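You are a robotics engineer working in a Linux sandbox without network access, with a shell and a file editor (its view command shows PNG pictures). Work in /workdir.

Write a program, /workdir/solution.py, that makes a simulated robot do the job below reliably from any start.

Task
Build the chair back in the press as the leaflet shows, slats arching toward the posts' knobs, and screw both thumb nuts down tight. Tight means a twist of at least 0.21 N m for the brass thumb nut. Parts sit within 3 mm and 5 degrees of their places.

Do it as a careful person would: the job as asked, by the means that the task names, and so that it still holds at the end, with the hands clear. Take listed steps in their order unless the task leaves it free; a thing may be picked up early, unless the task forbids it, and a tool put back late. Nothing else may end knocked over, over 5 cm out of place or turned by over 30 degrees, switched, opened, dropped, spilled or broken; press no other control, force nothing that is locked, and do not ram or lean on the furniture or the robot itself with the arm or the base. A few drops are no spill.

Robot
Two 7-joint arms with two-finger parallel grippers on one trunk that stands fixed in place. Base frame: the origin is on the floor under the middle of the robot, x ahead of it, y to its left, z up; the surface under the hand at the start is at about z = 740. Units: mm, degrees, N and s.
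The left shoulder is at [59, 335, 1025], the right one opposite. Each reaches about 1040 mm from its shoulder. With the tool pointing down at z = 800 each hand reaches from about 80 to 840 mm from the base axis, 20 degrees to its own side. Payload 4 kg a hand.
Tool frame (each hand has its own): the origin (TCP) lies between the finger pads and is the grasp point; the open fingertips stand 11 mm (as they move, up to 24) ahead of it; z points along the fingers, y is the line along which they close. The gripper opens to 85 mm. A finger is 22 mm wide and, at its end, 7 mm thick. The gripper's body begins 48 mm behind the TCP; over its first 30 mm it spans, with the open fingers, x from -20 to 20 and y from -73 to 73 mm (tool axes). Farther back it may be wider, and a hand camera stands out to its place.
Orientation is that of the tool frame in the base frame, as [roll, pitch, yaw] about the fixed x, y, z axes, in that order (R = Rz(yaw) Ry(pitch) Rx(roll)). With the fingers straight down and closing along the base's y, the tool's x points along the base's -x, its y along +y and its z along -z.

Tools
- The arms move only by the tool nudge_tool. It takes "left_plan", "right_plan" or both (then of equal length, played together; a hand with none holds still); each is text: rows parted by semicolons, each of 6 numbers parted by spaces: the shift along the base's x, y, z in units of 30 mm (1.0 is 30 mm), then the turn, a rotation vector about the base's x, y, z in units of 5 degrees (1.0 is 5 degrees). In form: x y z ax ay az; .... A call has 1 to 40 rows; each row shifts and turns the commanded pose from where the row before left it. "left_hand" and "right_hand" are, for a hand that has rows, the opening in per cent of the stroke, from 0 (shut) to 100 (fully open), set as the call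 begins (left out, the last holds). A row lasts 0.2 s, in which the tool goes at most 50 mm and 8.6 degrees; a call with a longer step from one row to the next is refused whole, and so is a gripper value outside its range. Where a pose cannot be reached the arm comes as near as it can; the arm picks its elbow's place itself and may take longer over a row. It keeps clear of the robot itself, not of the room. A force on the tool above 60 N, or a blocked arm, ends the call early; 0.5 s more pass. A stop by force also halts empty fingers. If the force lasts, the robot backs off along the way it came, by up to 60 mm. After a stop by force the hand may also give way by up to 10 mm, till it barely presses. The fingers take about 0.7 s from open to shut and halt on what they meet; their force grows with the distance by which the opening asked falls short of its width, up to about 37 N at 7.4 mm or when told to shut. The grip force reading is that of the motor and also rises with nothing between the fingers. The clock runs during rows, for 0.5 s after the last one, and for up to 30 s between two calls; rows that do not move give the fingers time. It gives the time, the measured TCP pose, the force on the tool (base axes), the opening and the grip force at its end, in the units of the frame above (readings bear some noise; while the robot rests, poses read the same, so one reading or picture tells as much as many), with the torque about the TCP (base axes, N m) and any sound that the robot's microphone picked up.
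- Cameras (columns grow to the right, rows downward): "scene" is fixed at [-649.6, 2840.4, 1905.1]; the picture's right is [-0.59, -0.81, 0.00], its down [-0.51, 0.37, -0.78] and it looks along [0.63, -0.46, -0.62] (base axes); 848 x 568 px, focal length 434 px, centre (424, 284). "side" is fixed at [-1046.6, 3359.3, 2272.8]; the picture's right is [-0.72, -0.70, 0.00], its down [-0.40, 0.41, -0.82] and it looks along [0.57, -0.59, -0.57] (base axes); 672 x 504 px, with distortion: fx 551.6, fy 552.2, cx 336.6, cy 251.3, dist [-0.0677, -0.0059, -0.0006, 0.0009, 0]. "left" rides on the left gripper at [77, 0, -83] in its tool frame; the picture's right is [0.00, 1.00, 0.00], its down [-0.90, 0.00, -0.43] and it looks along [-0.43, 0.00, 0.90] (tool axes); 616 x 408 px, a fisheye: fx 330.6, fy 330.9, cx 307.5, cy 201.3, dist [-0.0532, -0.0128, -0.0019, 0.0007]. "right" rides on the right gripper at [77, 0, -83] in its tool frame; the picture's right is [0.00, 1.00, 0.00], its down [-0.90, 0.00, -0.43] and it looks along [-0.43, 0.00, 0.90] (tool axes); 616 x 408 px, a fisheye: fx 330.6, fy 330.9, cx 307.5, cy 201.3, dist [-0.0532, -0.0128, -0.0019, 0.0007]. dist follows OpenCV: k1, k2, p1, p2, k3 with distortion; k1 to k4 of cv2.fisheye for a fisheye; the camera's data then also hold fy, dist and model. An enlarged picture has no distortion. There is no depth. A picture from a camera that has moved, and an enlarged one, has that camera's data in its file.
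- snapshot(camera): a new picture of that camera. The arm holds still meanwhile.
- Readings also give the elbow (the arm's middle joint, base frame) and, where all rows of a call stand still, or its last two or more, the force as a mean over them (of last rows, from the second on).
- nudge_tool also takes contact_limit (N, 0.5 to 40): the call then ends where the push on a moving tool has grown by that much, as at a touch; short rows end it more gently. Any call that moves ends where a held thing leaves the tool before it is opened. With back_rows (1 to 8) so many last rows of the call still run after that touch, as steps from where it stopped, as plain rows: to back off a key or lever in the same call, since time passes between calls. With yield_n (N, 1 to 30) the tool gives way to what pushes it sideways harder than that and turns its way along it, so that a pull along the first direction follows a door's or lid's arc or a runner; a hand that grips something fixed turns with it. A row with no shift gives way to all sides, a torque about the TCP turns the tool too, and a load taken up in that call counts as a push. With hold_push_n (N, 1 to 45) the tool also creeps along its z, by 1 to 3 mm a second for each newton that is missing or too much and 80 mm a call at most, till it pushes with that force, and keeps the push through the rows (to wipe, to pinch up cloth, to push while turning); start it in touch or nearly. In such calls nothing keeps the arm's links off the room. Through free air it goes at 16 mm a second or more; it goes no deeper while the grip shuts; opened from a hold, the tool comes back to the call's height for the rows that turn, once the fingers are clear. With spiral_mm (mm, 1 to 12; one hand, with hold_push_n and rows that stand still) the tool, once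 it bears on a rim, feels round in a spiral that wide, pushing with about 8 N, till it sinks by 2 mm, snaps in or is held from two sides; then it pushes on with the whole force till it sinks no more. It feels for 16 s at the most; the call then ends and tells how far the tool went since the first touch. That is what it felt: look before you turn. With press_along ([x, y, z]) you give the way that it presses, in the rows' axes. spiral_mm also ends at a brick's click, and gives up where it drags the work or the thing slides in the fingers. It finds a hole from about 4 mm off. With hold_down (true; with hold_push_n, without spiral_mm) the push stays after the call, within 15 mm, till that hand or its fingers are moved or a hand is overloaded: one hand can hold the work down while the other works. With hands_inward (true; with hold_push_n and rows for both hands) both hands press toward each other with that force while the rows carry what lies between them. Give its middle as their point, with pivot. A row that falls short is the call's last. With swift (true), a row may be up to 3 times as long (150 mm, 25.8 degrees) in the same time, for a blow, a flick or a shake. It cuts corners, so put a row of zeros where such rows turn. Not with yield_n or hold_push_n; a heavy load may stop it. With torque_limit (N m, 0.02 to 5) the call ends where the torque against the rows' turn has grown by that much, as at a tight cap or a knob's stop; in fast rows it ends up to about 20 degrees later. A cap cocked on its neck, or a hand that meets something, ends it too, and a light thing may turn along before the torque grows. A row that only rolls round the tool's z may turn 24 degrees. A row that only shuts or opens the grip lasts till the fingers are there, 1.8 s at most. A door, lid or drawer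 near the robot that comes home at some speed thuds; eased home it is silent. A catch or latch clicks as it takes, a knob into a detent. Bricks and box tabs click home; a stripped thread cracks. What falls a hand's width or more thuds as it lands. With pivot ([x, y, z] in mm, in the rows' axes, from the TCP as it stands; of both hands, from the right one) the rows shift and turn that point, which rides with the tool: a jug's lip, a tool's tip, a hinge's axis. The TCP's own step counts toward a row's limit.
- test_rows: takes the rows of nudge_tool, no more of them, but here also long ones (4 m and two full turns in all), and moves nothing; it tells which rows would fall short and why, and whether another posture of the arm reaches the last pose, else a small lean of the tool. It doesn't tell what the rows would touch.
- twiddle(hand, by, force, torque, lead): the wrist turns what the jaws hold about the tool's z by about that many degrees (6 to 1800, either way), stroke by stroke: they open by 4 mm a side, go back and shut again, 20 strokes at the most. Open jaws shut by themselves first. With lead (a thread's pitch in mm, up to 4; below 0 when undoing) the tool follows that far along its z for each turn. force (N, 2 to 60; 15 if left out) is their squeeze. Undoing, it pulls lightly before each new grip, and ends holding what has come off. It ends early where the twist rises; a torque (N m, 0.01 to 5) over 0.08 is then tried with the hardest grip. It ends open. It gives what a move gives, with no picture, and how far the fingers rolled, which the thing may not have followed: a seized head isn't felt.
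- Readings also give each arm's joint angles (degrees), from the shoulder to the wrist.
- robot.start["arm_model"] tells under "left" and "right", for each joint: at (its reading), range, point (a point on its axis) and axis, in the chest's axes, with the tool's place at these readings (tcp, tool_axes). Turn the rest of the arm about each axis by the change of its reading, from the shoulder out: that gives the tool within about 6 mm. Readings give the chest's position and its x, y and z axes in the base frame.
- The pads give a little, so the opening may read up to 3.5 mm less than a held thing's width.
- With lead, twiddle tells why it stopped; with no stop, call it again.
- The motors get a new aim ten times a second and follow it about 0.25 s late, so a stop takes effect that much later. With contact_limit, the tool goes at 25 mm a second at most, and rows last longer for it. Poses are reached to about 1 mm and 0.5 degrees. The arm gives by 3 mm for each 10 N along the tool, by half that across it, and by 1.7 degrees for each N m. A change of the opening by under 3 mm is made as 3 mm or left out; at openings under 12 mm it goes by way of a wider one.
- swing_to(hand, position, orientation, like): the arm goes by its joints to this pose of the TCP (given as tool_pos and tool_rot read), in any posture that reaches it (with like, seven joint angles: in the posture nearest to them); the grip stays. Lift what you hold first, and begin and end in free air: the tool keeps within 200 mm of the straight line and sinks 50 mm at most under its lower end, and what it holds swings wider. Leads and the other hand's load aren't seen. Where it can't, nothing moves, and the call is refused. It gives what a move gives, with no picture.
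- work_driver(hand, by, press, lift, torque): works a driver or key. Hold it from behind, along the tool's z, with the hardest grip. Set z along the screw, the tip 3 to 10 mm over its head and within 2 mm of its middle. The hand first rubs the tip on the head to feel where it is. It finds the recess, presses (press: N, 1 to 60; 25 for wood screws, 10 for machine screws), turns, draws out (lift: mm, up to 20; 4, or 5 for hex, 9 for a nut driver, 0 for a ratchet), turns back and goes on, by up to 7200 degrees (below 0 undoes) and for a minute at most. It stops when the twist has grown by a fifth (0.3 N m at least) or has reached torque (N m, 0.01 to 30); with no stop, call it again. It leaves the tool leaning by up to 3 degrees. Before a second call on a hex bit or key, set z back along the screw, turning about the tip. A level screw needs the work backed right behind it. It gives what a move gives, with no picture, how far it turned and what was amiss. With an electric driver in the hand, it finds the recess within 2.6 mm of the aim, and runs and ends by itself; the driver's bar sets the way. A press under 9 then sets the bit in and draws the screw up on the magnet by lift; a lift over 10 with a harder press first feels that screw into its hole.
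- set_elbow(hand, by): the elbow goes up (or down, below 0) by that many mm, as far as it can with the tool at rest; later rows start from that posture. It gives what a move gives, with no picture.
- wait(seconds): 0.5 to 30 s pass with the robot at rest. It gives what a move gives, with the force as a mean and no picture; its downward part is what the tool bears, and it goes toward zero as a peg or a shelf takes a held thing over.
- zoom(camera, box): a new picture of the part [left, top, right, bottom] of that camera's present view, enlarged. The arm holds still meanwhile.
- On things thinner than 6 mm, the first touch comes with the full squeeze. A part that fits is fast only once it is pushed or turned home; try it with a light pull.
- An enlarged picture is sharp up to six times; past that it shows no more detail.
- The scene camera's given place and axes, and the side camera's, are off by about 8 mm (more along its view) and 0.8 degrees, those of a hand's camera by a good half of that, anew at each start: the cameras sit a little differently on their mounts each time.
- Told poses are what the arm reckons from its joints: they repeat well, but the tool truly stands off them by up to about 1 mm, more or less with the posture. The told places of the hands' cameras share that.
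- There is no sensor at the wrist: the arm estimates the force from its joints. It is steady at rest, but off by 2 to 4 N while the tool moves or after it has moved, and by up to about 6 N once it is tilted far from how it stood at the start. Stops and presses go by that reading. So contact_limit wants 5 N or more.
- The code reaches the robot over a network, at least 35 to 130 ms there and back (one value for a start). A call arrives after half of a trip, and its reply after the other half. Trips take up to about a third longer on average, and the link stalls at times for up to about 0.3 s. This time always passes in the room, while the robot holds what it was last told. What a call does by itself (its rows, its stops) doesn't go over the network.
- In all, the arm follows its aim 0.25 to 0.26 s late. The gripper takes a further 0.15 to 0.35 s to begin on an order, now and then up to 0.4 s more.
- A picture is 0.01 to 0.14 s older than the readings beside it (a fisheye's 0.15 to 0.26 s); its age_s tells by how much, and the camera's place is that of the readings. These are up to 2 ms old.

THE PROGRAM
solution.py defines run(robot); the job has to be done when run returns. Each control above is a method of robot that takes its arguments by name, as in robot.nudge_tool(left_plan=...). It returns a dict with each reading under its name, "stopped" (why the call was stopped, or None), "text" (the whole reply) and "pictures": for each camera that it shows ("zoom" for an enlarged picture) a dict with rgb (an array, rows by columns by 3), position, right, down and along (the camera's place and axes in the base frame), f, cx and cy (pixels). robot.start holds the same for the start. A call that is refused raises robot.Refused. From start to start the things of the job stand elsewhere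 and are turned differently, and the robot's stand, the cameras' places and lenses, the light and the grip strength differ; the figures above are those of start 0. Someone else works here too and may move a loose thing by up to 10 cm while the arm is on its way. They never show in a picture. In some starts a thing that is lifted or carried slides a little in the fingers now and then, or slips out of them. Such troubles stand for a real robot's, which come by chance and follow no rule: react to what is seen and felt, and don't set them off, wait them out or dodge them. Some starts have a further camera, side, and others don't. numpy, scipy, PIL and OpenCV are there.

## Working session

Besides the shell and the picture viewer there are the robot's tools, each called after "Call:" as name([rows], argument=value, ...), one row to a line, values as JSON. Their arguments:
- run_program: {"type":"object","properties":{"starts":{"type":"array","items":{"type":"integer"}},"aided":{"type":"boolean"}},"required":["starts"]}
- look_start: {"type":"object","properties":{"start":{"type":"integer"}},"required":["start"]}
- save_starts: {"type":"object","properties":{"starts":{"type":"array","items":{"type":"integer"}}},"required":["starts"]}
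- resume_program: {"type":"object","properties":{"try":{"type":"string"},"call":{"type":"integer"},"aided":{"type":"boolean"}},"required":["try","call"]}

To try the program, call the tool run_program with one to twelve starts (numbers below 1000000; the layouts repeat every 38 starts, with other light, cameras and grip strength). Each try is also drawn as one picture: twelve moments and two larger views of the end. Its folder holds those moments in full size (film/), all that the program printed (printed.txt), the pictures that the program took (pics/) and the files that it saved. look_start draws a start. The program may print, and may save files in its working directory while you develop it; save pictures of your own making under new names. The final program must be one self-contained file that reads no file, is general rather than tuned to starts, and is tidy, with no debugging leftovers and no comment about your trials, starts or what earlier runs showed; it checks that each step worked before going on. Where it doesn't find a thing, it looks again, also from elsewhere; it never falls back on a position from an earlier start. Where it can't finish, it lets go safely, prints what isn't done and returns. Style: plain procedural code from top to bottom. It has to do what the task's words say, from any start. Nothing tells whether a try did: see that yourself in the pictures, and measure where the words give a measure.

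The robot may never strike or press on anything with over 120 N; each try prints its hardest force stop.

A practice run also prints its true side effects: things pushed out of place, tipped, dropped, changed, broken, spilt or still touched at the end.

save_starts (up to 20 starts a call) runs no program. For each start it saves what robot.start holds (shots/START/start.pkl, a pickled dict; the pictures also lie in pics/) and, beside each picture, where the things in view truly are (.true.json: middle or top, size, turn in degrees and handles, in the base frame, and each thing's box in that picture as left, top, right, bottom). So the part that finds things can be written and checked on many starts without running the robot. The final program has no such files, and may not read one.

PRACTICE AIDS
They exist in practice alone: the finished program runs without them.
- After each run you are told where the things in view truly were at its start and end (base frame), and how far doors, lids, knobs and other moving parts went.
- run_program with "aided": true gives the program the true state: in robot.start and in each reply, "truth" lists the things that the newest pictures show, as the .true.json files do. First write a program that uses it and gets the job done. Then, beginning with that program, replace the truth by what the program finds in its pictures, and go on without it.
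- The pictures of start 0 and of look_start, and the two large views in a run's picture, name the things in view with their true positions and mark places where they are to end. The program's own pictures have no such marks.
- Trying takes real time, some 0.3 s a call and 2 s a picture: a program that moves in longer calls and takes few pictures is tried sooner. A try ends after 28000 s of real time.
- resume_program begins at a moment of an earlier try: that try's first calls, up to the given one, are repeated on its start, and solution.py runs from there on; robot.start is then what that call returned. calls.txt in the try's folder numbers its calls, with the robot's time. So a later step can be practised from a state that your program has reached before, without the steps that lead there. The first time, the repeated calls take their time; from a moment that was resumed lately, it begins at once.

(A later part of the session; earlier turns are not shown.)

View /workdir/runs/052_start141/film.png

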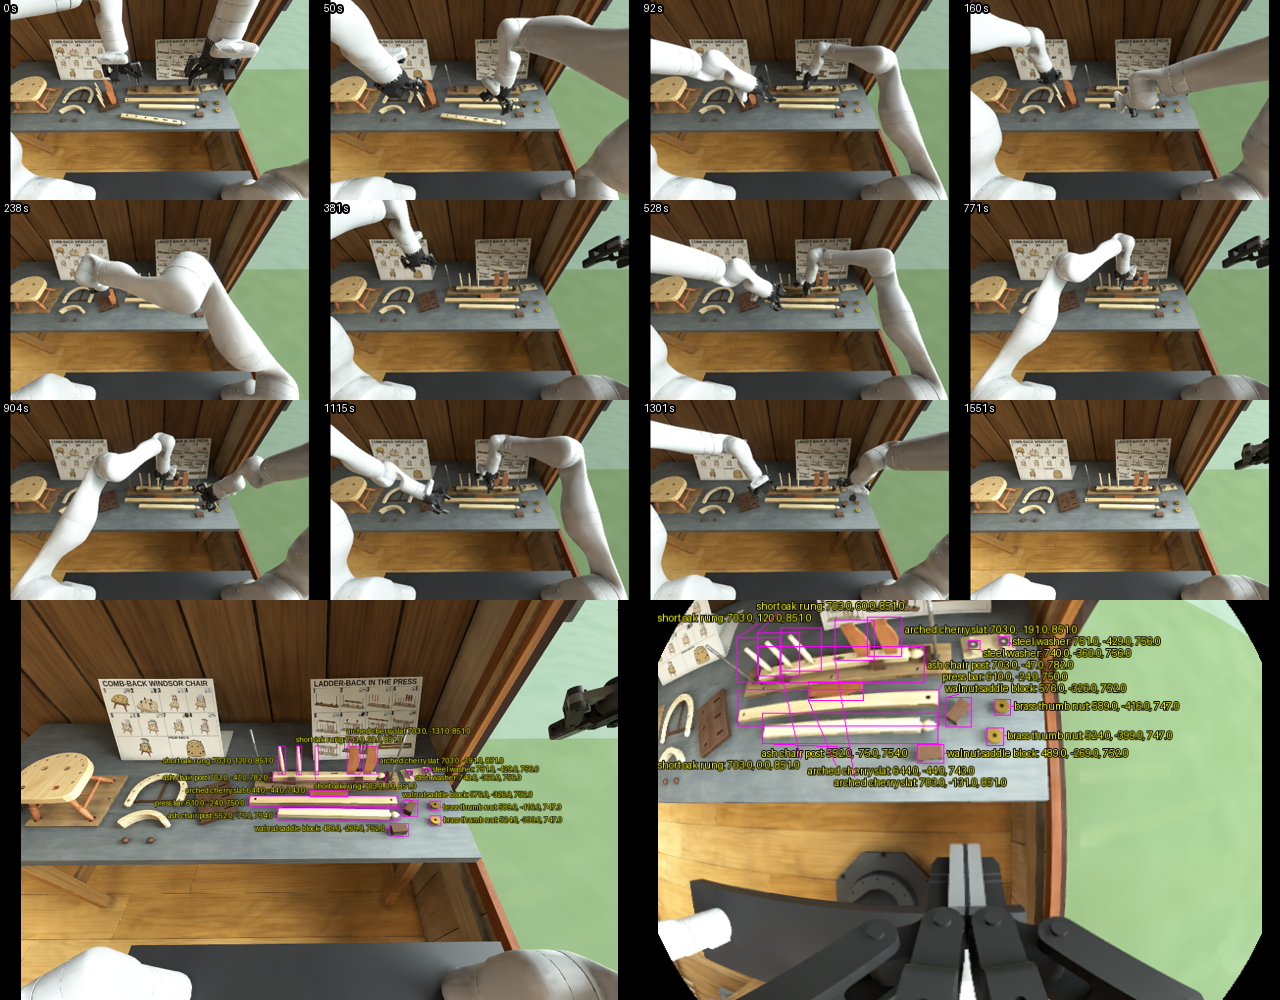

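```bash
cd /workdir; for s in 141 148 149; do echo == $s; ls runs/052_start$s | head; grep -n -i "thud\|left the tool\|stopped" runs/052_start$s/calls.txt | cut -c1-200 | head -20; wc -l runs/052_start$s/calls.txt; done; head -30 runs/052_start141/calls.txt | cut -c1-200; cat pv.py; cat xr.py
```

```text
== 141
calls.txt
film
film.png
pics
printed.txt
solution.py
816 runs/052_start141/calls.txt
== 148
calls.txt
film
film.png
pics
printed.txt
solution.py
2549 runs/052_start148/calls.txt
== 149
calls.txt
film
film.png
pics
printed.txt
solution.py
999 runs/052_start149/calls.txt
1 0.2 s zoom
2 0.2 s zoom
3 0.4 s zoom
4 0.5 s zoom
5 3.9 s swing_to
6 4.7 s nudge_tool
7 4.7 s snapshot
8 4.8 s zoom
9 6.6 s swing_to
10 7.4 s nudge_tool
11 7.4 s snapshot
12 7.5 s zoom
13 9.6 s swing_to
14 10.3 s nudge_tool
15 10.4 s snapshot
16 10.4 s zoom
17 11.8 s swing_to
18 12.6 s nudge_tool
19 12.6 s snapshot
20 12.7 s zoom
21 17.4 s swing_to
22 18.1 s nudge_tool
23 18.2 s snapshot
24 18.5 s zoom
25 19.3 s zoom
26 21.3 s swing_to
27 22.0 s nudge_tool
28 22.1 s snapshot
29 22.7 s zoom
30 23.2 s zoom
import sys,glob
from PIL import Image
d=glob.glob('/workdir/runs/%03d_start%s'%(int(sys.argv[1]),sys.argv[2]))[0]
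fs=[f for n in sys.argv[3:] for f in glob.glob(d+'/pics/%03d_*.png'%int(n))]
ims=[Image.open(f).convert('RGB') for f in fs]
ims=[i.resize((int(i.width*480/i.height),480)) for i in ims]
W=sum(i.width for i in ims); o=Image.new('RGB',(W,480)); x=0
for i in ims: o.paste(i,(x,0)); x+=i.width
o.save('/workdir/v/a.png'); print([f.split('/')[-1] for f in fs])
# ---- dev: resume from a saved state
import glob
_find_press=find_press
def find_press():
    global STOP_AFTER
    s=NOW['robot'].start
    if s['clock']<1: return _find_press()
    best=None
    for f in sorted(glob.glob('/workdir/runs/*/state*.pkl'))[::-1]:
        st=pickle.load(open(f,'rb'))
        d=sum(np.abs(np.array(st['NOW'][h+'_joint angles'])-s[h+'_joint angles']).sum() for h in HANDS)+abs(st['NOW']['clock']-s['clock'])/10
        if best is None or d<best[0]-1e-6: best=(d,f,st)
    d,f,st=best
    log('resume',f,d); NCALL[0]=int(f.split('state')[-1][:-4])
    B=st['BUILT'] if isinstance(st['BUILT'],dict) else {n:k for k,n in enumerate(st['BUILT'])}
    THINGS.update(st['THINGS']); BUILT.update({n:STEPS[k] for n,k in B.items()}); RIDERS.clear(); RIDERS.update(st['RIDERS'])
    MOUNT_ERROR.update(st['MOUNT_ERROR']); AIM.update(st['AIM']); LENS.update(st['LENS'])
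    LAST_SEEN.update(st.get('LAST_SEEN',{})); FALLEN.update(st.get('FALLEN',())); TURNING.update(st.get('TURNING',{}))
    for k,v in st['NOW'].items(): NOW.setdefault(k,v)
    STOP_AFTER=len(BUILT)+MORE
MORE=2
```

View /workdir/runs/052_start148/film.png

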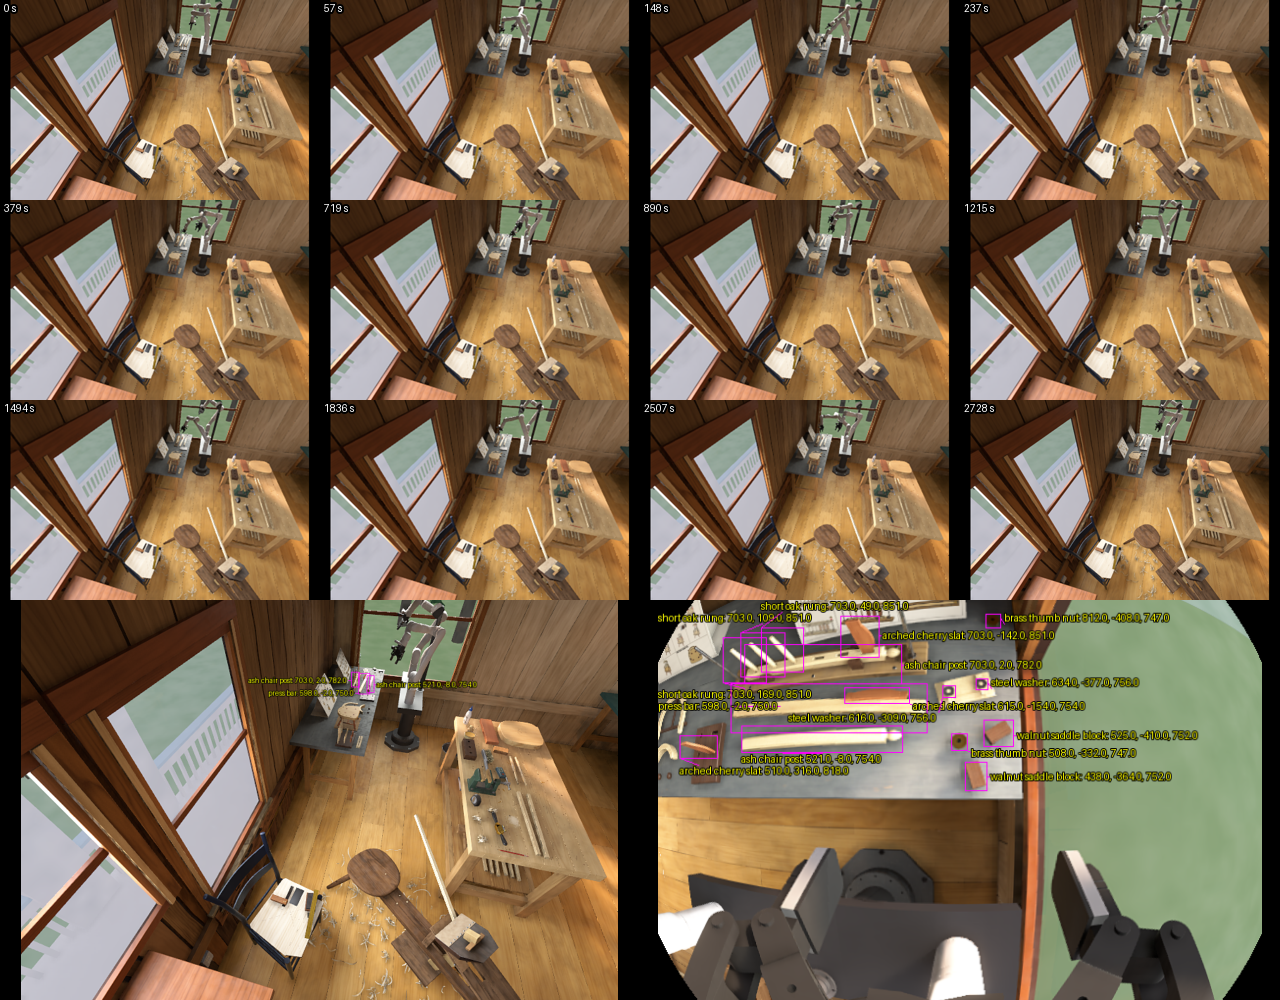

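View /workdir/runs/052_start149/film.png

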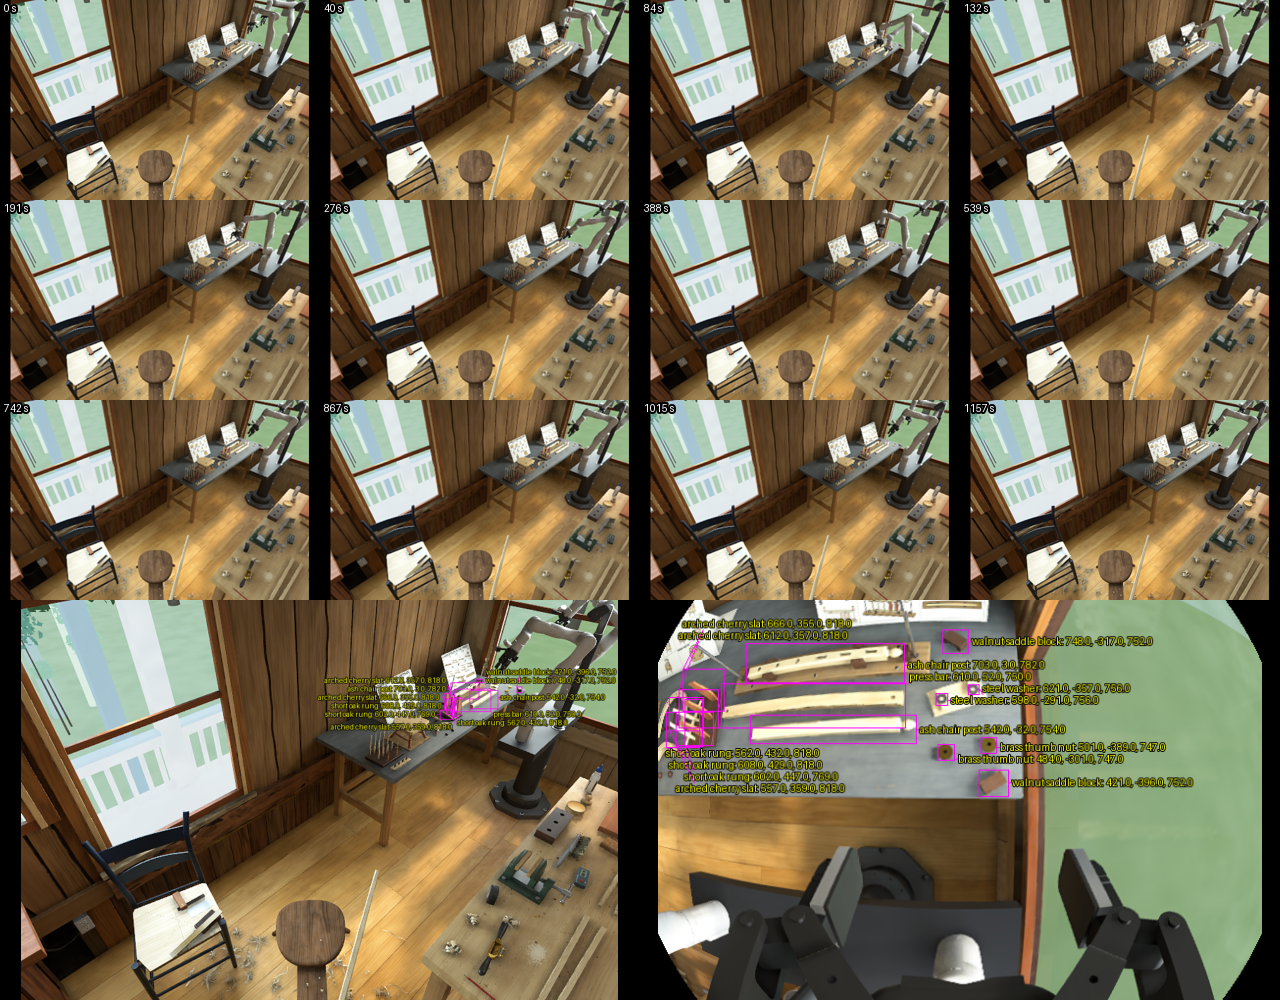

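```bash
cd /workdir && cat src/h_survey.py src/k_run.py
```

```text
# ---------------------------------------------------------------- the survey

WAYS = np.eye(6)
BENCH = (280, -600), (950, 560)
VIEWS = [("left", (-280, 40, 200, 480), (-0.35, -0.1, 1)), ("right", (-300, -40, -260, 260), (-0.1, -0.1, 1)),
         ("right", (-330, 110, -470, -170), (-0.25, 0.25, 1)), ("right", (-40, 150, -450, 0), (-0.2, 0, 1)),
         ("left", (-330, -40, -150, 400), (0, 0.3, 1)), ("left", (-100, 150, 0, 500), (-0.3, 0, 1))]
RIDERS = {      # name -> the thing that a part stands on, and its pose on that
    **{f"rung {k}": ("rack", shift(-32.8, 55 * (k - 1), 78)) for k in range(3)},
    **{f"slat {k}": ("rack", shift(32.8, 55 * (k - 1), 78)) for k in range(3)},
    **{f"washer {k}": ("rest", shift(70 * k - 35, 0, 16.5)) for k in range(2)}}
NAMES = ["rack", "bar", "post 0", "post 1", "rest", "saddle 0", "saddle 1", "nut 0", "nut 1", *RIDERS]
LAST_SEEN = {}      # name -> the last pose of a thing that went astray
FALLEN = set()      # the kinds of parts that may lie upset, or on other things


def hand_for(y):
    return "left" if y > 0 else "right"


def close_up(hand, name, pose):
    return enlarge(hand, in_sight(hand, part_of(name), pose, things_but(name)))


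def on_table(spread, angle):
    """The ways in which a thing that stands on something level may be off."""
    return WAYS[[0, 1, 5]] * np.array([[spread], [spread], [angle]])


def across_view(shot, point, spread):
    """The two shifts that a picture shows well."""
    ray = unit(point - camera_of(shot)[:3, 3])
    aside = unit(np.cross(ray, camera_of(shot)[:3, 1]))
    return np.c_[[aside, np.cross(ray, aside)], np.zeros((2, 3))] * spread


def centre_camera(hand, shots, spread):
    """Find where a camera sits on its mount from pictures of its own open fingers."""
    axes = (shots[0]["tool"] @ LENS[hand]["mount"])[:3, :3].T
    bare = [dict(shot, arms=shot["arms"][:0]) for shot in shots]
    pose = fit(PARTS["fingers"], shots[0]["tool"], bare, np.c_[axes, np.zeros((3, 3))] * np.array(spread)[:, None])[0]
    MOUNT_ERROR[hand][:3] += axes @ (shots[0]["tool"] - pose)[:3, 3]


def calibrate(finger_shots, press_shots):
    """Fit the press's place and both cameras' mounts together; each picture may be off a little by itself."""
    press = THINGS["press"]
    slips = [fit(PARTS["press"], press, [shot], across_view(shot, press[:3, 3], 9), scanned=2)[0] - press
             for shot in press_shots]
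    state = np.r_[MOUNT_ERROR["right"], MOUNT_ERROR["left"], np.zeros(3), np.array(slips)[:, :3, 3].ravel()]
    spread = np.r_[np.tile([6, 6, 6, 0.5, 0.5, 0.5], 2), 30, 30, 5, np.full(3 * len(slips), 0.4)]
    for width in (1.5, 1.0, 0.7, 0.5, 0.4, 0.3):
        normal, pull = np.diag(1 / spread ** 2), -state / spread ** 2
        for k, shot in enumerate(press_shots + finger_shots):
            mount = 6 * HANDS.index(shot["hand"])
            if k < len(slips):
                thing = PARTS["press"]
                pose = nudged(press, state[12:15] @ on_table(1, 1) + state[15 + 3 * k:][:3] @ WAYS[:3])
                ways = zip([12, 13, 14, *range(15 + 3 * k, 18 + 3 * k)], WAYS[[0, 1, 5, 0, 1, 2]])
            else:
                thing, pose, ways, shot = PARTS["fingers"], shot["tool"], [], dict(shot, arms=shot["arms"][:0])
            profile = edge_profiles(thing, pose, shot, (), 4.0)
            if profile:
                slope = np.zeros((len(profile["local"]), len(state)))
                for column, way in ways:
                    slope[:, column] = offsets_of(profile, nudged(pose, 0.01 * way)) * 100
                for column, way in enumerate(WAYS, mount):
                    slope[:, column] = offsets_of(profile, pose, MOUNT_ERROR[shot["hand"]] + 0.01 * way) * 100
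                way, weight = pull_of(profile, np.zeros(len(slope)), width * (1 if k < len(slips) else 0.4))
                normal, pull = normal + slope.T @ (slope * weight[:, None]), pull + slope.T @ (way * weight)
        state = state + np.linalg.solve(normal, pull)
        MOUNT_ERROR.update(right=state[:6], left=state[6:12])
    THINGS["press"] = nudged(press, state[12:15] @ on_table(1, 1))


def find_press():
    """Find the press, and learn from it and from the fingers how the cameras truly sit."""
    wide, fingers = [], []
    for hand in HANDS:
        AIM[hand], shot = tool(hand), first_shot(hand)
        centre_camera(hand, [shot], (9, 9, 14))
        points = PARTS["fingers"]["points"]
        close = [zoomed for side in (1, -1)
                 for zoomed in enlarge(hand, apply(tool(hand), points[points[:, 1] * side > 0]), 4)]
        centre_camera(hand, close, (2.5, 2.5, 4))
        wide, fingers = wide + [shot], fingers + close
    THINGS["press"] = next(spot("press", wide, *BENCH, [], 0))
    for _ in range(4):
        guess, close = THINGS["press"], []
        for hand, toward in itertools.product(HANDS, ((-0.5, 0.6, 1), (-0.3, -0.1, 1))):
            half = apply(guess, box(-40, 40, -60 * SIDE[hand], 270 * SIDE[hand], 0, 30))
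            if look_at(hand, half, np.multiply(toward, (1, SIDE[hand], 1)), 360):
                wide.append(snapshot(hand))
                close += enlarge(hand, half)
        THINGS["press"] = next(spot("press", wide, *BENCH, [], 0.55), guess)
        if close and THINGS["press"] is not guess and size(gap(guess, THINGS["press"])[:3]) < 25:
            for _ in range(2):
                calibrate(fingers, close)
            corners = apply(THINGS["press"], [(45, -480, 0), (280, 180, 0)])[:, :2]
            THINGS["leaflet"] = next(spot("leaflet", wide, *corners, things_but(), 0))
            return
        wide = wide[-4:]
    raise Trouble("did not find the press")


def loaded(name):
    """A thing's shape together with the parts that still ride on it."""
    riders = [(part_of(rider), pose) for rider, (carrier, pose) in RIDERS.items() if carrier == name]
    return joined([(part_of(name), np.eye(4))] + riders)


def riders_of(name):
    return [rider for rider, (carrier, _) in RIDERS.items() if carrier == name]


def note(name, pose):
    THINGS[name] = pose
    THINGS.update({rider: pose @ RIDERS[rider][1] for rider in riders_of(name)})


def forget(name):
    for each in [name] + riders_of(name):
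        LAST_SEEN[each] = THINGS.pop(each)


def forget_round(pose, radius):
    """Forget the places of the loose things near a pose."""
    for name in set(NAMES) & set(THINGS) - set(BUILT) - set(RIDERS):
        if size(gap(THINGS[name], pose)[:3]) < radius:
            forget(name)


def missing():
    return [name for name in NAMES if name not in THINGS and name not in RIDERS]


def vacant(place):
    """Whether a place lies on the bench and is not taken by anything known."""
    x, y, _ = apply(inv(THINGS["press"]), place[:3, 3])
    spare = room_for(place[None, None, :3, 3], np.zeros(1), solid_blocks())[0]
    return -345 < x < 260 and -490 < y < 580 and spare > 8


def fits_at(hand, name, stance, place, ways, others):
    """Closer pictures of a place where an outline was spotted, and fits of a thing that lies there in each of the ways.

    The best fit comes first. A long outline may be well off along its length."""
    thing, slide = loaded(name), 36 if span_of(name) > 150 else 6
    shots = enlarge(hand, np.vstack([apply(place @ way, thing["points"][::7]) for way in ways]), slide / 2 + 6)
    free = on_table(6, min(15, 2 * OUTLINES[stance].step))
    free[:2, :3] = slide * place[:3, 0], 6 * place[:3, 1]
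    return shots, sorted((fit(thing, place @ way, shots, free, others) for way in ways), key=lambda result: -result[2])


def recognise(hand, name, place):
    """The pose of a thing whose outline seems to lie at a place, if a closer look bears that out."""
    thing, whole, ways = loaded(name), planned_shot(hand), LYING[kind_of(name)]
    points = np.vstack([apply(place @ way, thing["points"][::7]) for way in ways])
    eye = camera_of(whole)[:3, 3]
    if (in_picture(whole, points) & ~behind(points, eye, whole["arms"])).mean() < 0.9:
        return None
    if hidden(points, eye, things_but()).mean() > 0.35:
        return None
    pose, sure, evidence = fits_at(hand, name, kind_of(name), place, ways, things_but())[1][0]
    return pose if sure > SURE and evidence > (40 if span_of(name) > 150 else 12) else None


def survey():
    """Find the things that are laid out as usual, from one viewpoint after another, first round where they were."""
    views = [(hand, apply(THINGS["press"], box(*area, 0, 0)), toward, 480) for hand, area, toward in VIEWS] * 3
    for x, y in [LAST_SEEN[name][:2, 3] for name in missing() if name in LAST_SEEN][:1]:
        views.insert(0, (hand_for(y), box(-110, 110, -110, 110, 0, 0) + (x, y, TABLE), (-0.2, 0, 1), 400))
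    shots = []
    for count, (hand, points, toward, distance) in enumerate(views):
        names = [name for name in missing() if kind_of(name) in set(LYING) - FALLEN]
        if not names:
            return
        if count > len(VIEWS):
            toward = toward + CHANCE.normal(0, 0.35, 3) * (1, 1, 0)
            park(OTHER[hand])
        if not look_at(hand, points, toward, distance):
            continue
        shots = shots[-2:] + [snapshot(hand)]
        low, high = points.min(axis=0)[:2] - 200, points.max(axis=0)[:2] + 200
        for kind in dict.fromkeys(kind_of(name) for name in names):
            wanted = [name for name in names if kind_of(name) == kind]
            long_ones_missing = {"bar", "post 0", "post 1"} & set(missing())
            if kind in ("rest", "saddle", "nut") and long_ones_missing and count < len(VIEWS):
                break
            places = filter(vacant, spot(kind, shots, low, high, things_but(), 0.45 if count < len(VIEWS) else 0.3))
            for place in itertools.islice(places, len(wanted) + 1 + count // len(VIEWS)):
                pose = recognise(hand, wanted[0], place) if wanted else None
                if pose is not None:
                    note(wanted.pop(0), pose)


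def look_for(name, pose, shots):
    """A part's pose in the pictures, if it is seen at about the given one; else None."""
    def ways(spread):
        return WAYS * np.array([[4], [4], [spread]] + [[min(8, 200 / span_of(name))]] * 3)

    pose, sure, evidence = fit_near_or_far(part_of(name), pose, shots, ways, things_but(name))
    return pose if sure > (0.15 if evidence > 50 else SURE) else None


def known_at(name, pose):
    """Whether another part of the same kind is known to be at about this pose."""
    return any(kind_of(other) == kind_of(name) and size(gap(pose, THINGS[other])[:3]) < 5 for other in THINGS)


def glimpse(hand, name, stance, place):
    """The evidence for a fallen part at a place in closer pictures, its likeliest poses there, and those pictures."""
    shots, fits = fits_at(hand, name, stance, place, stances_of(name)[stance], ())
    return fits[0][2], [pose for pose, _, _ in fits[:4]], shots


def examine(hand, name, place, poses, shots):
    """Look at a glimpsed part from another side, which tells how high and how tilted it lies; its pose, or None."""
    thing, ray = part_of(name), unit(camera_of(shots[0])[:3, 3] - place[:3, 3])
    points = np.vstack([apply(shift(*rise * ray) @ pose, thing["points"][::15]) for pose in poses for rise in (0, 30)])
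    sides = place[:3, :3] @ ring(1, 1, sides=8).T
    for side in sorted(sides.T, key=lambda side: unit(side) @ ray + abs(side @ place[:3, 0]) / 4 + side[0] / 5):
        if look_at(hand, points, side, 280) and unit(camera_of(planned_shot(hand))[:3, 3] - place[:3, 3]) @ ray < 0.87:
            break
    shots, results = shots + enlarge(hand, points), []
    along = unit(place[:3, 0] - (place[:3, 0] @ ray) * ray)
    axes = np.array([along, np.cross(ray, along), ray])
    shifts, turns = np.c_[axes, np.zeros((3, 3))], np.c_[np.zeros((3, 3)), axes]
    tilt = min(25, 1500 / span_of(name))
    for flat in poses:
        pose = fit(thing, shift(*15 * ray) @ flat, shots, [20 * shifts[2], tilt * turns[1], 25 * turns[0]])[0]
        fine = np.vstack([4 * shifts[:2], tilt / 4 * turns[1:], 2 * shifts[2], 6 * turns[0]])
        pose, sure, evidence = fit(thing, pose, shots, fine, things_but())
        points = apply(pose, thing["points"])
        possible = (points[:, 2].min() > TABLE - 7 and not known_at(name, pose)
                    and room_for(points[None], np.zeros(len(points)), solid_blocks()) > -5)
        lies_flat = place[2, 3] == TABLE and pose[2, 3] < flat[2, 3] + 4
        plain = sure > SURE and evidence > (60 if span_of(name) > 60 else 33)
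        results.append((evidence, plain and possible, flat if lies_flat else pose))
    _, good, pose = max(results, key=lambda result: result[0])
    return pose if good else None


def look_round(name, pose):
    """Look with both hands for a part that may sit askew at about a pose; gives its pose, or None."""
    thing, shots = part_of(name), []
    for hand in sorted(HANDS, key=lambda hand: -SIDE[hand] * pose[1, 3]):
        if watch(hand, far_end(name, pose, hand), (-0.8, 0.7, 1)):
            shots += enlarge(hand, in_sight(hand, thing, pose, things_but(name)), 20)
    seated = look_for(name, pose, shots)
    if seated is not None and sits(name, seated, pose, 4):
        return seated
    spokes = thing["points"] @ pose[:3, :3].T
    steps = np.array([260 / np.linalg.norm(np.cross(spokes, axis), axis=1).max() for axis in np.eye(3)])
    tilts = np.array(sorted(itertools.product(range(-6, 7), range(-6, 7), [0]), key=size)) * steps
    ways = WAYS * np.r_[9, 9, 14, steps / 2][:, None]
    fits = [fit(thing, nudged(pose, np.r_[0, 0, 0, tilt]), shots, ways, things_but(name))
            for tilt in tilts[np.linalg.norm(tilts, axis=1) < 26][:35]]
    pose, sure, _ = max(fits, key=lambda result: result[2])
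    return pose if sure > SURE else None


def look_about(hand, name, middle):
    """Look for a fallen part round a point, on the table or at that point's height; gives its pose, or None."""
    shots, corners, glimpses = [snapshot(hand)], (middle[:2] - (200, 280), middle[:2] + (200, 280)), []
    for stance in stances_of(name):
        places = list(itertools.islice(spot(stance, shots, *corners, things_but(), 0.4, True, middle[2]), 30))
        count = 1 if stance != kind_of(name) else 3
        places = places[:count] + list(filter(vacant, places[count:]))[:count]
        glimpses += [(place, *glimpse(hand, name, stance, place)) for place in places]
    glimpses = [each for each in glimpses if each[1] > 10 and not known_at(name, each[2][0])]
    for place, _, poses, shots in sorted(glimpses, key=lambda each: -each[1])[:4]:
        pose = examine(hand, name, place, poses, shots)
        if pose is not None:
            return pose
    return None


def hunt(name):
    """Find a part that may have fallen: in a place that it was near, then farther and farther round that."""
    press, last = THINGS["press"], LAST_SEEN.get(name, THINGS["press"])
    places = [press @ step.place for step in STEPS if step.kind == kind_of(name) and not part_at(step)]
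    places = [place for place in places if size(gap(place, last)[:2]) < 45] + [last] * (name in LAST_SEEN)
    pose = look_round(name, places[0]) if places else None
    below = np.r_[last[:2, 3], TABLE]
    middles = [(x, y, 0) for x in (-260, -100, 60) for y in range(-380, 521, 225)]
    top = max((apply(THINGS[each], part_of(each)["points"])[:, 2].max() for each in BUILT), default=TABLE)
    middles += [(0, y, top - TABLE - 12) for y in (-130, 130) if top > TABLE]
    middles = sorted(apply(press, middles), key=lambda middle: size((middle - below)[:2]))
    for count, middle in enumerate([below] * 2 + middles * 2):
        hand = hand_for(middle[1] + CHANCE.normal(0, 100))
        toward = (-0.2, 0, 1) + CHANCE.normal(0, 0.3 * (count > 0), 3) * (1, 1, 0)
        if pose is None and park(OTHER[hand]) and look_at(hand, middle + box(-90, 90, -130, 130, 0, 0), toward, 400):
            pose = look_about(hand, name, middle)
    if pose is None:
        forget_round(press, np.inf)      # it may have been taken for something else
        raise Trouble(f"did not find a {kind_of(name)}")
    note(name, pose)


def dark_holes(pose, shots):
    """How many of a post's six holes show darker than the wood on either side of them; too few count as none."""
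    points = apply(pose, [[(x + step, 0, 13.5) for step in (0, -22, 22)] for x in RUNG_HOLES + SLAT_SLOTS])
    dark = np.zeros(len(points), bool)
    for shot in shots:
        view = unit(camera_of(shot)[:3, 3] - points[:, 0])
        seen = in_picture(shot, points).all(axis=1) & (view @ pose[:3, 2] > 0.3)
        columns, rows = project(shot, points[seen]).round().astype(int).transpose(2, 0, 1)
        tone = shot["tone"][rows, columns].mean(axis=2)
        dark[seen] |= tone[:, 0] < tone[:, 1:].min(axis=1) - 0.3
    return dark.sum() * (dark.sum() > 3)


def look_over(name):
    """Look at a post from both sides, to make sure which face has the holes and which end the knob.

    Where no holes are seen, they face down."""
    pose, hand = THINGS[name], hand_for(THINGS[name][1, 3])
    poses = [pose @ shift(-17) @ turn(z=z) @ turn(x=x) @ shift(17) for z in (0, 180) for x in range(0, 360, 90)]
    points, worth = apply(pose, box(-241, 207, -14, 14, -14, 14)), np.zeros(len(poses))
    for side in (1, -1):
        if look_at(hand, points, UP + 0.7 * side * np.cross(UP, pose[:3, 0]), 380):
            shots = enlarge(hand, np.vstack([apply(each, PARTS["post"]["points"][::7]) for each in poses[::4]]))
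            fits = [fit(PARTS["post"], each, shots, on_table(5, 1), things_but(name)) for each in poses]
            worth += [evidence + 40 * dark_holes(each, shots) - 30 * each[2, 2] for each, _, evidence in fits]
    THINGS[name] = poses[np.argmax(worth)]


def search():
    """Find all things whose places are not known."""
    posts = [name for name in missing() if kind_of(name) == "post"]
    survey()
    for name in missing():
        if kind_of(name) not in UPSET:
            raise Trouble(f"did not find the {kind_of(name)} that holds small parts")
        hunt(name)
    for name in posts:
        look_over(name)
# ---------------------------------------------------------------- the job

# A step: its title in the leaflet, the kind of part and its place on the press; the last descent into that place and
# the radius of the circles on the way in; the kinds of things that the part is lined up by, and within what radius;
# how far it falls when let go; whether what has been built is looked over first.
Step = namedtuple("Step", "title kind place descent wobble marks radius fall after_audit", defaults=(0, False))
LOWER, CHAIR = shift(0, -7, 42) @ turn(z=-90), ("press", "post", "rung", "slat")
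STEPS = [
    Step("the lower post", "post", LOWER, 33, 0, CHAIR, 150),
    *(Step("the rungs", "rung", LOWER @ shift(x, 0, 69), 20, 1.5, ("post",), 45) for x in RUNG_HOLES[::-1]),
    *(Step("the slats", "slat", LOWER @ shift(x, 0, 69), 20, 1.5, ("post",), 45) for x in SLAT_SLOTS[::-1]),
    Step("the upper post", "post", LOWER @ shift(z=138) @ turn(x=180), 21, 0, CHAIR, 150, after_audit=True),
    *(Step("the saddles", "saddle", shift(0, y, 194) @ turn(z=90), 18, 0, CHAIR[1:], 70) for y in CRADLES[::-1]),
    Step("the bar", "bar", shift(z=216) @ turn(z=90), 48, 0.8, ("press",), 260, after_audit=True),
    *(Step("the washers", "washer", shift(0, y, 227.5), 18, 0.7, ("press",), 18, fall=10.5) for y in RODS[::-1]),
    *(Step("the thumb nuts", "nut", shift(0, y, NUT_START), 18, 0.7, ("press",), 18) for y in RODS[::-1])]


def build():
    """Go through the leaflet's steps in their order; what is done already is passed over."""
    if "leaflet" not in THINGS:
        find_press()
    for step in STEPS:
        for _ in range(9):
            if not part_at(step):
                search()
                if step.after_audit:
                    audit("left")
                take_stock(step)
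            if not part_at(step):
                install(step)
        if not part_at(step):
            raise Trouble(f"the {step.kind} did not stay in its place")
        if step.kind == "nut":
            screw(part_at(step), tighten=False)
    for step in (STEPS[-1], STEPS[-2], STEPS[-1]):
        screw(part_at(step), tighten=True)
    audit("left")


def trouble_with(action, *arguments):
    """Carry out an action; gives what went wrong with it, or None."""
    try:
        action(*arguments)
    except Exception as trouble:
        return str(trouble) or repr(trouble)
    return None


def run(robot):
    NOW.update(robot.start, robot=robot)
    mishaps = []
    while trouble := trouble_with(build):
        mishaps.append((len(BUILT), trouble))
        if HELD:
            trouble_with(free_hand)
        if len(mishaps) == 20 or mishaps.count(mishaps[-1]) == 4:
            left = dict.fromkeys(step.title for step in STEPS if not part_at(step))
            print(f"Not done: {', '.join([*left, 'tightening the nuts'])} ({trouble}).")
            break
    else:
        print("The chair back is in the press and both thumb nuts are tight.")
    if "press" in THINGS:
        for hand in HANDS:
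            trouble_with(park, hand)
```

```bash
cd /workdir && cat src/e_parts.py src/f_find.py
```

```text
# ---------------------------------------------------------------- the parts, each in its own frame

TABLE = 740.0
RUNG_HOLES, SLAT_SLOTS = (-167.0, -107.0, -47.0), (18.3, 78.3, 138.3)      # along a post, from its middle
CRADLES, RODS, ROD_TOP = (-115.0, 130.0), (-240.0, 240.0), 248.0            # on the press, from its middle


def block(x0, x1, y0, y1, z0, z1):
    return shift((x0 + x1) / 2, (y0 + y1) / 2, (z0 + z1) / 2), np.array([x1 - x0, y1 - y0, z1 - z0]) / 2


def holds(point, headings, width, pitches, depths, cost=0.0, liked=15):
    """Grasps (tool pose, width, cost) round a point, which the fingertips pass by one of the depths."""
    return [(aim(point, heading, pitch) @ shift(x=5 * np.sin(np.radians(pitch)), z=depth - fingertip(width)), width,
             cost + ((pitch - liked) / 45) ** 2 + (depths[0] - depth) / 8)
            for heading in headings for pitch in pitches for depth in depths]


def odd_holds(point, headings, width, depths):
    """Grasps from all round the line along which the fingers close, for a part that lies otherwise than it should."""
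    return [(aim(point, heading, pitch) @ shift(x=x, z=depth - fingertip(width)), width,
             2 + abs(x) / 8 + (depths[0] - depth) / 6)
            for heading in headings for pitch in range(0, 360, 10) for x in (-8, -4, 0, 4, 8) for depth in depths]


def rolled(grasps, angles):
    return [(turn(x=angle) @ pose, width, cost) for angle in angles for pose, width, cost in grasps]


def part(solids, marks, grasps, turns=(0,), flips=(0,), spacing=1.5, odd=()):
    """A part's shape with the blocks and balls that cover it, its grasps and the turns that leave it alike."""
    out = shape(solids, marks, spacing)
    out["blocks"] = [block(*np.c_[points.min(axis=0), points.max(axis=0)].ravel()) for points in solids]
    low, high = np.vstack(solids).min(axis=0), np.vstack(solids).max(axis=0)
    cells = np.ceil((high - low) / max(min(high - low), 14) - 0.2).clip(1).astype(int)
    out["balls"] = np.array([[*(low + (np.array(cell) + 0.5) * (high - low) / cells), size((high - low) / cells) / 2.3]
                             for cell in np.ndindex(*cells)])
    return dict(out, grasps=grasps, odd=odd, alike=np.array([turn(z=z) @ turn(x=x) for z in turns for x in flips]))


def make_press():
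    solids = [box(-39.5, 39.5, -269.5, 269.5, 0, 19.6)]
    cheek = (14.35, 28), (25, 28), (25, 55), (17.35, 55), (14.35, 52)
    for y in CRADLES:
        solids.append(box(-25, 25, y - 13.8, y + 13.8, 19.6, 28))
        solids += [np.array([[side * x, y + end, z] for end in (-13.8, 13.8) for x, z in cheek]) for side in (1, -1)]
    for y, side in ((-214.3, -1), (200.8, 1)):
        solids.append(np.array([[x, y + side * out, z] for x in (-15, 15)
                                for out, z in ((0, 19.6), (14, 19.6), (14, 50), (3.4, 50), (0, 46.6))]))
    solids += [lathe([(4, 26), (4, ROD_TOP - 1.2), (2.8, ROD_TOP)], 0, y) for y in RODS]
    return part(solids, (), [], spacing=2.0)


def make_post():
    body = np.array([[x + way * inset, a * y, b * z] for x, way in ((-207, 1), (173, -1))
                     for inset, y, z in ((0, 14, 9), (3.5, 9, 14)) for a in (1, -1) for b in (1, -1)])
    knob = lathe([(6.2, 177.3), (11, 184.6), (11.5, 191.5), (8, 200.5), (3, 206.5)])[:, ::-1]
    marks = [ring(r, z, x) for x in RUNG_HOLES for r, z in ((5, 12.4), (6.6, 14))]
    marks += [rectangle(13.1 + out, 3.1 + out, 12.4 + out, x) for x in SLAT_SLOTS for out in (0, 1.6)]
    faces = [grasp for x in (-12, -50, 25)
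             for grasp in holds((x, 0, 0), (0, 180), 28, range(-30, 71, 10), (11, 7), abs(x + 12) / 30)]
    bevels = holds((-12, 0, 0), (0, 180), 32.5, range(-20, 21, 10), (7, 4), 2.0, liked=0)
    return part([body, knob], marks, rolled(faces, range(0, 360, 90)) + rolled(bevels, range(45, 360, 90)), spacing=2.0)


def make_rung():
    half = [(4.0, 69), (4.75, 68.2), (4.76, 55), (5.7, 35), (6.35, 15)]
    grasps = holds((0, 0, 55), (0,), 10.5, range(-55, 66, 10), (12, 5), liked=5)
    return part([lathe(half + [(6.5, 0)] + [(r, -z) for r, z in half])], (), grasps, range(0, 360, 15), (0, 180),
                odd=odd_holds((0, 0, 50), (0,), 10.5, (9, 4)))


def make_slat():
    body = np.array([[x, y, 53 * z] for z in np.linspace(-1, 1, 13) for y in (-3, 3)
                     for x in (-12.5, 12.5 + 12.6 * np.cos(z * np.pi / 2))])
    tenons = [np.vstack([rectangle(12.4, 3, 53 * end), rectangle(12.4, 3, 68.2 * end), rectangle(11.6, 2.2, 69 * end)])
              for end in (1, -1)]
    grasps = holds((0, 0, 54), (0, 180), 6, range(-30, 61, 10), (12,), liked=5)
    grasps += holds((0, 0, 62), (90, -90), 25, range(-55, 66, 10), (6, 4), cost=1.0)
    odd = odd_holds((0, 0, 60), (90, -90), 25, (5, 0.5)) + odd_holds((0, 0, 54), (0, 180), 6, (9,))
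    return part([body] + tenons, (), grasps, flips=(0, 180), odd=odd)


def make_saddle():
    solids = [box(-14, 14, -25, 25, 0, 12), box(-14, 14, 14.5, 25, -12, 0), box(-14, 14, -25, -14.5, -12, 0)]
    grasps = holds((0, 0, 2), (0,), 50, range(-20, 61, 10), (10, 6))
    grasps += holds((0, 0, 9), (90,), 28, range(-20, 61, 10), (6, 3), cost=0.5)
    odd = odd_holds((0, 0, 1), (0,), 50, (9, 5)) + odd_holds((0, 0, 6), (90,), 28, (8, 4))
    return part(solids, (), grasps, (0, 180), odd=odd)


def make_bar():
    grasps = [grasp for x in (0, -40, 40)
              for grasp in holds((x, 0, 0), (0,), 30, (*range(-30, 51, 10), 54, 57), (7, 4, 1), abs(x) / 25)]
    marks = [ring(5, 10 * side, x)[::side] for x in RODS for side in (1, -1)]
    return part([box(-260, 260, -15, 15, -10, 10)], marks, grasps, (0, 180), (0, 180), 2.0,
                rolled(holds((0, 0, 0), (0,), 20, range(-30, 51, 10), (7, 1)), (90,)))


def make_washer():
    grasps = holds((0, 0, 0), (0,), 24, range(-30, 66, 10), (5,), liked=35)
    return part([lathe([(12, -1.5), (12, 1.5)])], [ring(4.5, 1.5), ring(4.5, -1.5)[::-1]], grasps,
                range(0, 360, 15), (0, 180), 1.0, odd_holds((0, 0, 0), (0,), 24, (2, 0, -1)))


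def make_nut():
    solids = [lathe([(16, -2.5), (16, 7.5)], sides=12), lathe([(9, -7.5), (9, -2.5)])]
    grasps = holds((0, 0, 1), (15,), 31, range(-30, 66, 10), (6, 3), liked=25)
    return part(solids, [ring(4.3, 7.5), ring(4.3, -7.5)[::-1]], grasps, range(0, 360, 30), spacing=1.0,
                odd=odd_holds((0, 0, 2.5), (15,), 31, (6, 3)))


def make_leaflet():
    """A card that leans back on an easel, from the middle of its foot."""
    lean = turn(y=26)
    out = part([np.vstack([apply(lean, box(0, 1, -210, 210, 0, 300)), rectangle(70, 210, 0, 75)])], (), [], spacing=6.0)
    pose, half = block(-4, 140, -214, 214, -10, 305)
    return dict(out, blocks=[(lean @ pose, half)])


def make_fingers():
    """The outlines that a hand's camera sees on the wide open fingers, in the tool's frame."""
    pad = (-11, -26.3), (11, -26.3), (11, 9.2), (9, 11.2), (-9, 11.2), (-11, 9.2)
    lines = [np.array([[x, 42.75, z] for x, z in pad]),
             np.array([[11, y, z] for y, z in ((44.3, -26.3), (49.4, -26.3), (49.4, 8), (44.3, 8))]),
             np.array([[x, y, -26.3] for x, y in ((11, 42.75), (-11, 42.75), (-11, 44.3), (11, 44.3))])]
    return shape([], lines + [line[::-1] * (1, -1, 1) for line in lines], 1.5)


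PARTS = {"fingers": make_fingers(), "press": make_press(), "post": make_post(), "rung": make_rung(),
         "slat": make_slat(), "saddle": make_saddle(), "bar": make_bar(), "washer": make_washer(), "nut": make_nut(),
         "leaflet": make_leaflet(),
         "rack": part([np.vstack([box(-62.5, 62.5, -80, 80, 0, 20), rectangle(60.5, 78, 22)])], (), [], spacing=2.0),
         "rest": part([box(-60, 60, -30, 30, 0, 3), box(-41, -29, -22, 22, 3, 15), box(29, 41, -22, 22, 3, 15)],
                      (), [], (0, 180))}
LYING = {      # how things are laid out on the table
    "rack": [turn(z=0), turn(z=180)], "rest": [turn(z=0)], "bar": [shift(z=10)], "saddle": [shift(z=12)],
    "nut": [shift(z=7.5)], "post": [turn(z=z) @ shift(17, 0, 14) @ turn(x=x) for z in (0, 180) for x in (0, 180)]}
UPSET = {      # how else parts may come to lie; upended, they have another outline
    "rung": [shift(z=6.5) @ turn(y=90)],
    "slat": [shift(z=3) @ turn(z=90) @ turn(x=90)],
    "washer": [shift(z=1.5)],
    "washer upended": [shift(z=12) @ turn(y=90)],
    "nut": [shift(z=7.5) @ turn(x=180)],
    "nut upended": [turn(z=z) @ shift(-2.5, 0, 15.5) @ turn(y=90) @ turn(z=15) for z in (0, 180)],
    "saddle": [shift(z=12) @ turn(x=180), shift(z=14) @ turn(y=90), shift(z=14) @ turn(y=-90)],
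    "saddle upended": [turn(z=z) @ shift(z=25) @ turn(x=90) for z in range(0, 360, 90)],
    "bar": [],
    "bar upended": [shift(z=15) @ turn(x=90)],
    "post": [shift(17, 0, 14) @ turn(x=x) for x in (90, -90)]
    + [turn(z=z) @ shift(17, 0, 16.3) @ turn(x=135) for z in (0, 180)]}

# How a long part is tipped over an edge: where along it and how wide and deep it is gripped, the tool's first lean and
# its sweep, and the angle by which the part then comes to rest.
Roll = namedtuple("Roll", "along width depths first sweep angle")
ROLLS = {"post": Roll(188, 23, (4, 2.5), -23, 45, 45), "bar": Roll(0, 20, (-3,), 0, 55, 90)}
# ---------------------------------------------------------------- spotting things on the table

CELL = 2.5
LIGHT, YELLOW, RED, GREY = (1.6, 0, -0.5), (1.6, 0, -1), (3, -2.4, -0.6), (0.3, 0.3, 0.3)
# For a thing, the mix of tones in which it stands out from the table, and a second for when it lies on other things.
PALE, GOLDEN, RUDDY, WHITE = (LIGHT, RED), (YELLOW, RED), (RED, YELLOW), (GREY, RED)
Outline = namedtuple("Outline", "line rims mixes step sweep", defaults=(180,))


def closed(corners):
    return np.vstack([corners, corners[:1]])[:, :2]


OUTLINES = {      # the line round a lying thing, the heights of its lower and upper rim, the step and sweep of its yaw
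    "press": Outline(closed(rectangle(39.5, 269.5, 0)), (0, 19.6), RUDDY, 1.0),
    "leaflet": Outline(np.array([[0, 210], [0, 70], [0, -70], [0, -210]]), (0, 0), WHITE, 1.0),
    "rack": Outline(closed(rectangle(62.5, 80, 0)), (0, 22), RUDDY, 4.0),
    "rest": Outline(closed(rectangle(60, 30, 0)), (0, 3), PALE, 5.0),
    "bar": Outline(closed(rectangle(260, 15, 0)), (0, 20), PALE, 1.0),
    "post": Outline(closed(rectangle(190, 14, 0)), (4, 24), PALE, 1.25),
    "saddle": Outline(closed(rectangle(14, 25, 0)), (4, 24), RUDDY, 10.0),
    "nut": Outline(closed(ring(15.8, 0)), (2, 14), GOLDEN, 180.0),
    "bar upended": Outline(closed(rectangle(260, 10, 0)), (0, 30), PALE, 1.0),
    "saddle upended": Outline(closed(rectangle(14, 12, 0)), (2, 50), RUDDY, 15.0, 90),
    "nut upended": Outline(closed(rectangle(5, 14, 0)), (10, 20), GOLDEN, 15.0),
    "washer": Outline(closed(ring(12, 0)), (0, 3), PALE, 180.0),
    "washer upended": Outline(closed(rectangle(1.5, 10, 0)), (3, 21), PALE, 15.0),
    "rung": Outline(closed(np.array([(69, -4.8), (69, 4.8), (0, 6.4), (-69, 4.8), (-69, -4.8), (0, -6.4)])),
                    (6, 6), GOLDEN, 2.5),
    "slat": Outline(closed(np.array([(69, -12.5), (69, 12.5), (53, 12.5), (27, 21.5), (0, 25), (-27, 21.5),
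                                     (-53, 12.5), (-69, 12.5), (-69, -12.5)])), (0, 6), RUDDY, 2.5, 360)}


def cells_behind(shot, grid, points):
    """Where on a level grid (column, row) the points seem to lie in a picture."""
    eye = camera_of(shot)[:3, 3]
    cast = eye + (points - eye) * (eye[2] - grid[0, 0, 2]) / np.maximum(eye[2] - points[:, 2:], 5)
    return np.clip((cast - grid[0, 0])[:, 1::-1] / CELL, -20000, 20000).round().astype(np.int32)


def covered(shot, grid, solids, spots):
    """Which cells of a level grid lie behind any of the solids (point sets), or next to any of the spots."""
    mask = np.zeros(grid.shape[:2], np.uint8)
    for points in solids:
        if points[:, 2].min() < camera_of(shot)[2, 3] - 5:
            cv2.fillConvexPoly(mask, cv2.convexHull(cells_behind(shot, grid, points)), 1)
    for column, row in cells_behind(shot, grid, spots).tolist():
        cv2.circle(mask, (column, row), 1, 1, -1)
    return mask > 0


def rim_maps(kind, shots, low, high, known, fallen, ground):
    """For 24 directions, how much each place looks like the rim of a thing whose side faces that way.

    A fallen part may lie on other things, so it may be lighter or darker than its ground."""
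    mix = np.float32(np.transpose(OUTLINES[kind].mixes) * (1, fallen))
    xs, ys = (np.arange(a, b, CELL) for a, b in zip(low, high))
    level = np.stack(np.meshgrid(xs, ys, [ground], indexing="ij"), axis=-1)[:, :, 0]
    total, weight = (np.full((24, len(xs), len(ys)), value, np.float32) for value in (0.03, 0.1))
    solids = [apply(pose, points) for part, pose in known for points in part["solids"]]
    solids = [points for points in solids if not fallen or points[:, 2].max() > ground + 32]
    corners = unit([p for p in itertools.product((-1, 0, 1), repeat=3) if any(p)])
    for shot in shots:
        toward = (camera_of(shot)[:3, 3] - level).astype(np.float32)
        sharpness = np.minimum(1, 0.9 * shot["f"] ** 2 * toward[..., 2] / np.linalg.norm(toward, axis=2) ** 3)
        arms = [ball[:3] + (ball[3] + 2) * corners for ball in shot["arms"]]
        edges = np.vstack([np.zeros((0, 3))] + [apply(pose, part["points"][visible_edges(part, pose, shot, ())[0]])
                                                for part, pose in known if fallen])
        views = []
        for grid in (level + (0, 0, z) for z in OUTLINES[kind].rims):
            pixels = project(shot, grid).astype(np.float32)
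            view = cv2.remap(shot["tone"] @ mix, pixels[..., 0], pixels[..., 1], cv2.INTER_LINEAR)
            slope = np.stack(np.gradient(cv2.GaussianBlur(view, (0, 0), 0.8), axis=(0, 1)), axis=-1)
            seen = in_picture(shot, grid) & ~covered(shot, grid, solids + arms, edges)
            views.append((slope, (slope ** 2).sum(axis=(2, 3)), sharpness * seen))
        for k, way in enumerate(ring(1, 0)[:, :2].astype(np.float32)):
            facing = toward[..., :2] @ way > 0
            for (slope, steep, seen), side in zip(views, (facing, ~facing)):
                rise = slope[..., 0] * way[0] + slope[..., 1] * way[1]
                fall = ((rise if fallen else np.minimum(0, rise)) ** 2).sum(axis=2)
                total[k] += seen * side * fall / (3 * steep - 2 * fall + 0.035 ** 2)
                weight[k] += seen * side
    return total / weight


def sides_of(line):
    """Points along an outline with the way that it faces there, gathered by the quarter that they face."""
    sides = {}
    for a, b in zip(line, line[1:]):
        facing, count = np.degrees(np.arctan2(a[0] - b[0], b[1] - a[1])), int(np.clip(size(b - a) / 7, 1, 16))
        sides.setdefault(round(facing / 90) % 4, []).extend(
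            (a + (b - a) * (k + 0.5) / count, facing) for k in range(count))
    return list(sides.values())


def spot(kind, shots, low, high, known, least, fallen=False, ground=TABLE):
    """The places between two corners where a thing's outline shows at least so plainly, the plainest first."""
    outline, maps = OUTLINES[kind], rim_maps(kind, shots, low, high, known, fallen, ground)
    sides, (rows, columns) = sides_of(outline.line), maps.shape[1:]
    pad = int(np.linalg.norm(outline.line, axis=1).max() / CELL) + 2
    maps = np.pad(maps, ((0, 0), (pad, pad), (pad, pad)), constant_values=0.1)
    best, yaws = np.zeros((2, rows, columns), np.float32)
    for yaw in np.arange(0, outline.sweep, outline.step) - 90:
        spin, score = turn(z=yaw)[:2, :2], 1.0
        for side in sides:
            total = np.zeros((rows, columns), np.float32)
            for point, facing in side:
                row, column = np.round(spin @ point / CELL).astype(int) + pad
                total += maps[round((facing + yaw) / 15) % 24, row:row + rows, column:column + columns]
            score = score * (total / len(side) + 0.05) ** (len(side) ** 0.5 / sum(len(s) ** 0.5 for s in sides))
        yaws[score > best], best = yaw, np.maximum(best, score)
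    while best.max() > least:
        row, column = np.unravel_index(np.argmax(best), best.shape)
        yield shift(low[0] + row * CELL, low[1] + column * CELL, ground) @ turn(z=yaws[row, column])
        cv2.circle(best, (int(column), int(row)), 10, 0.0, -1)
```

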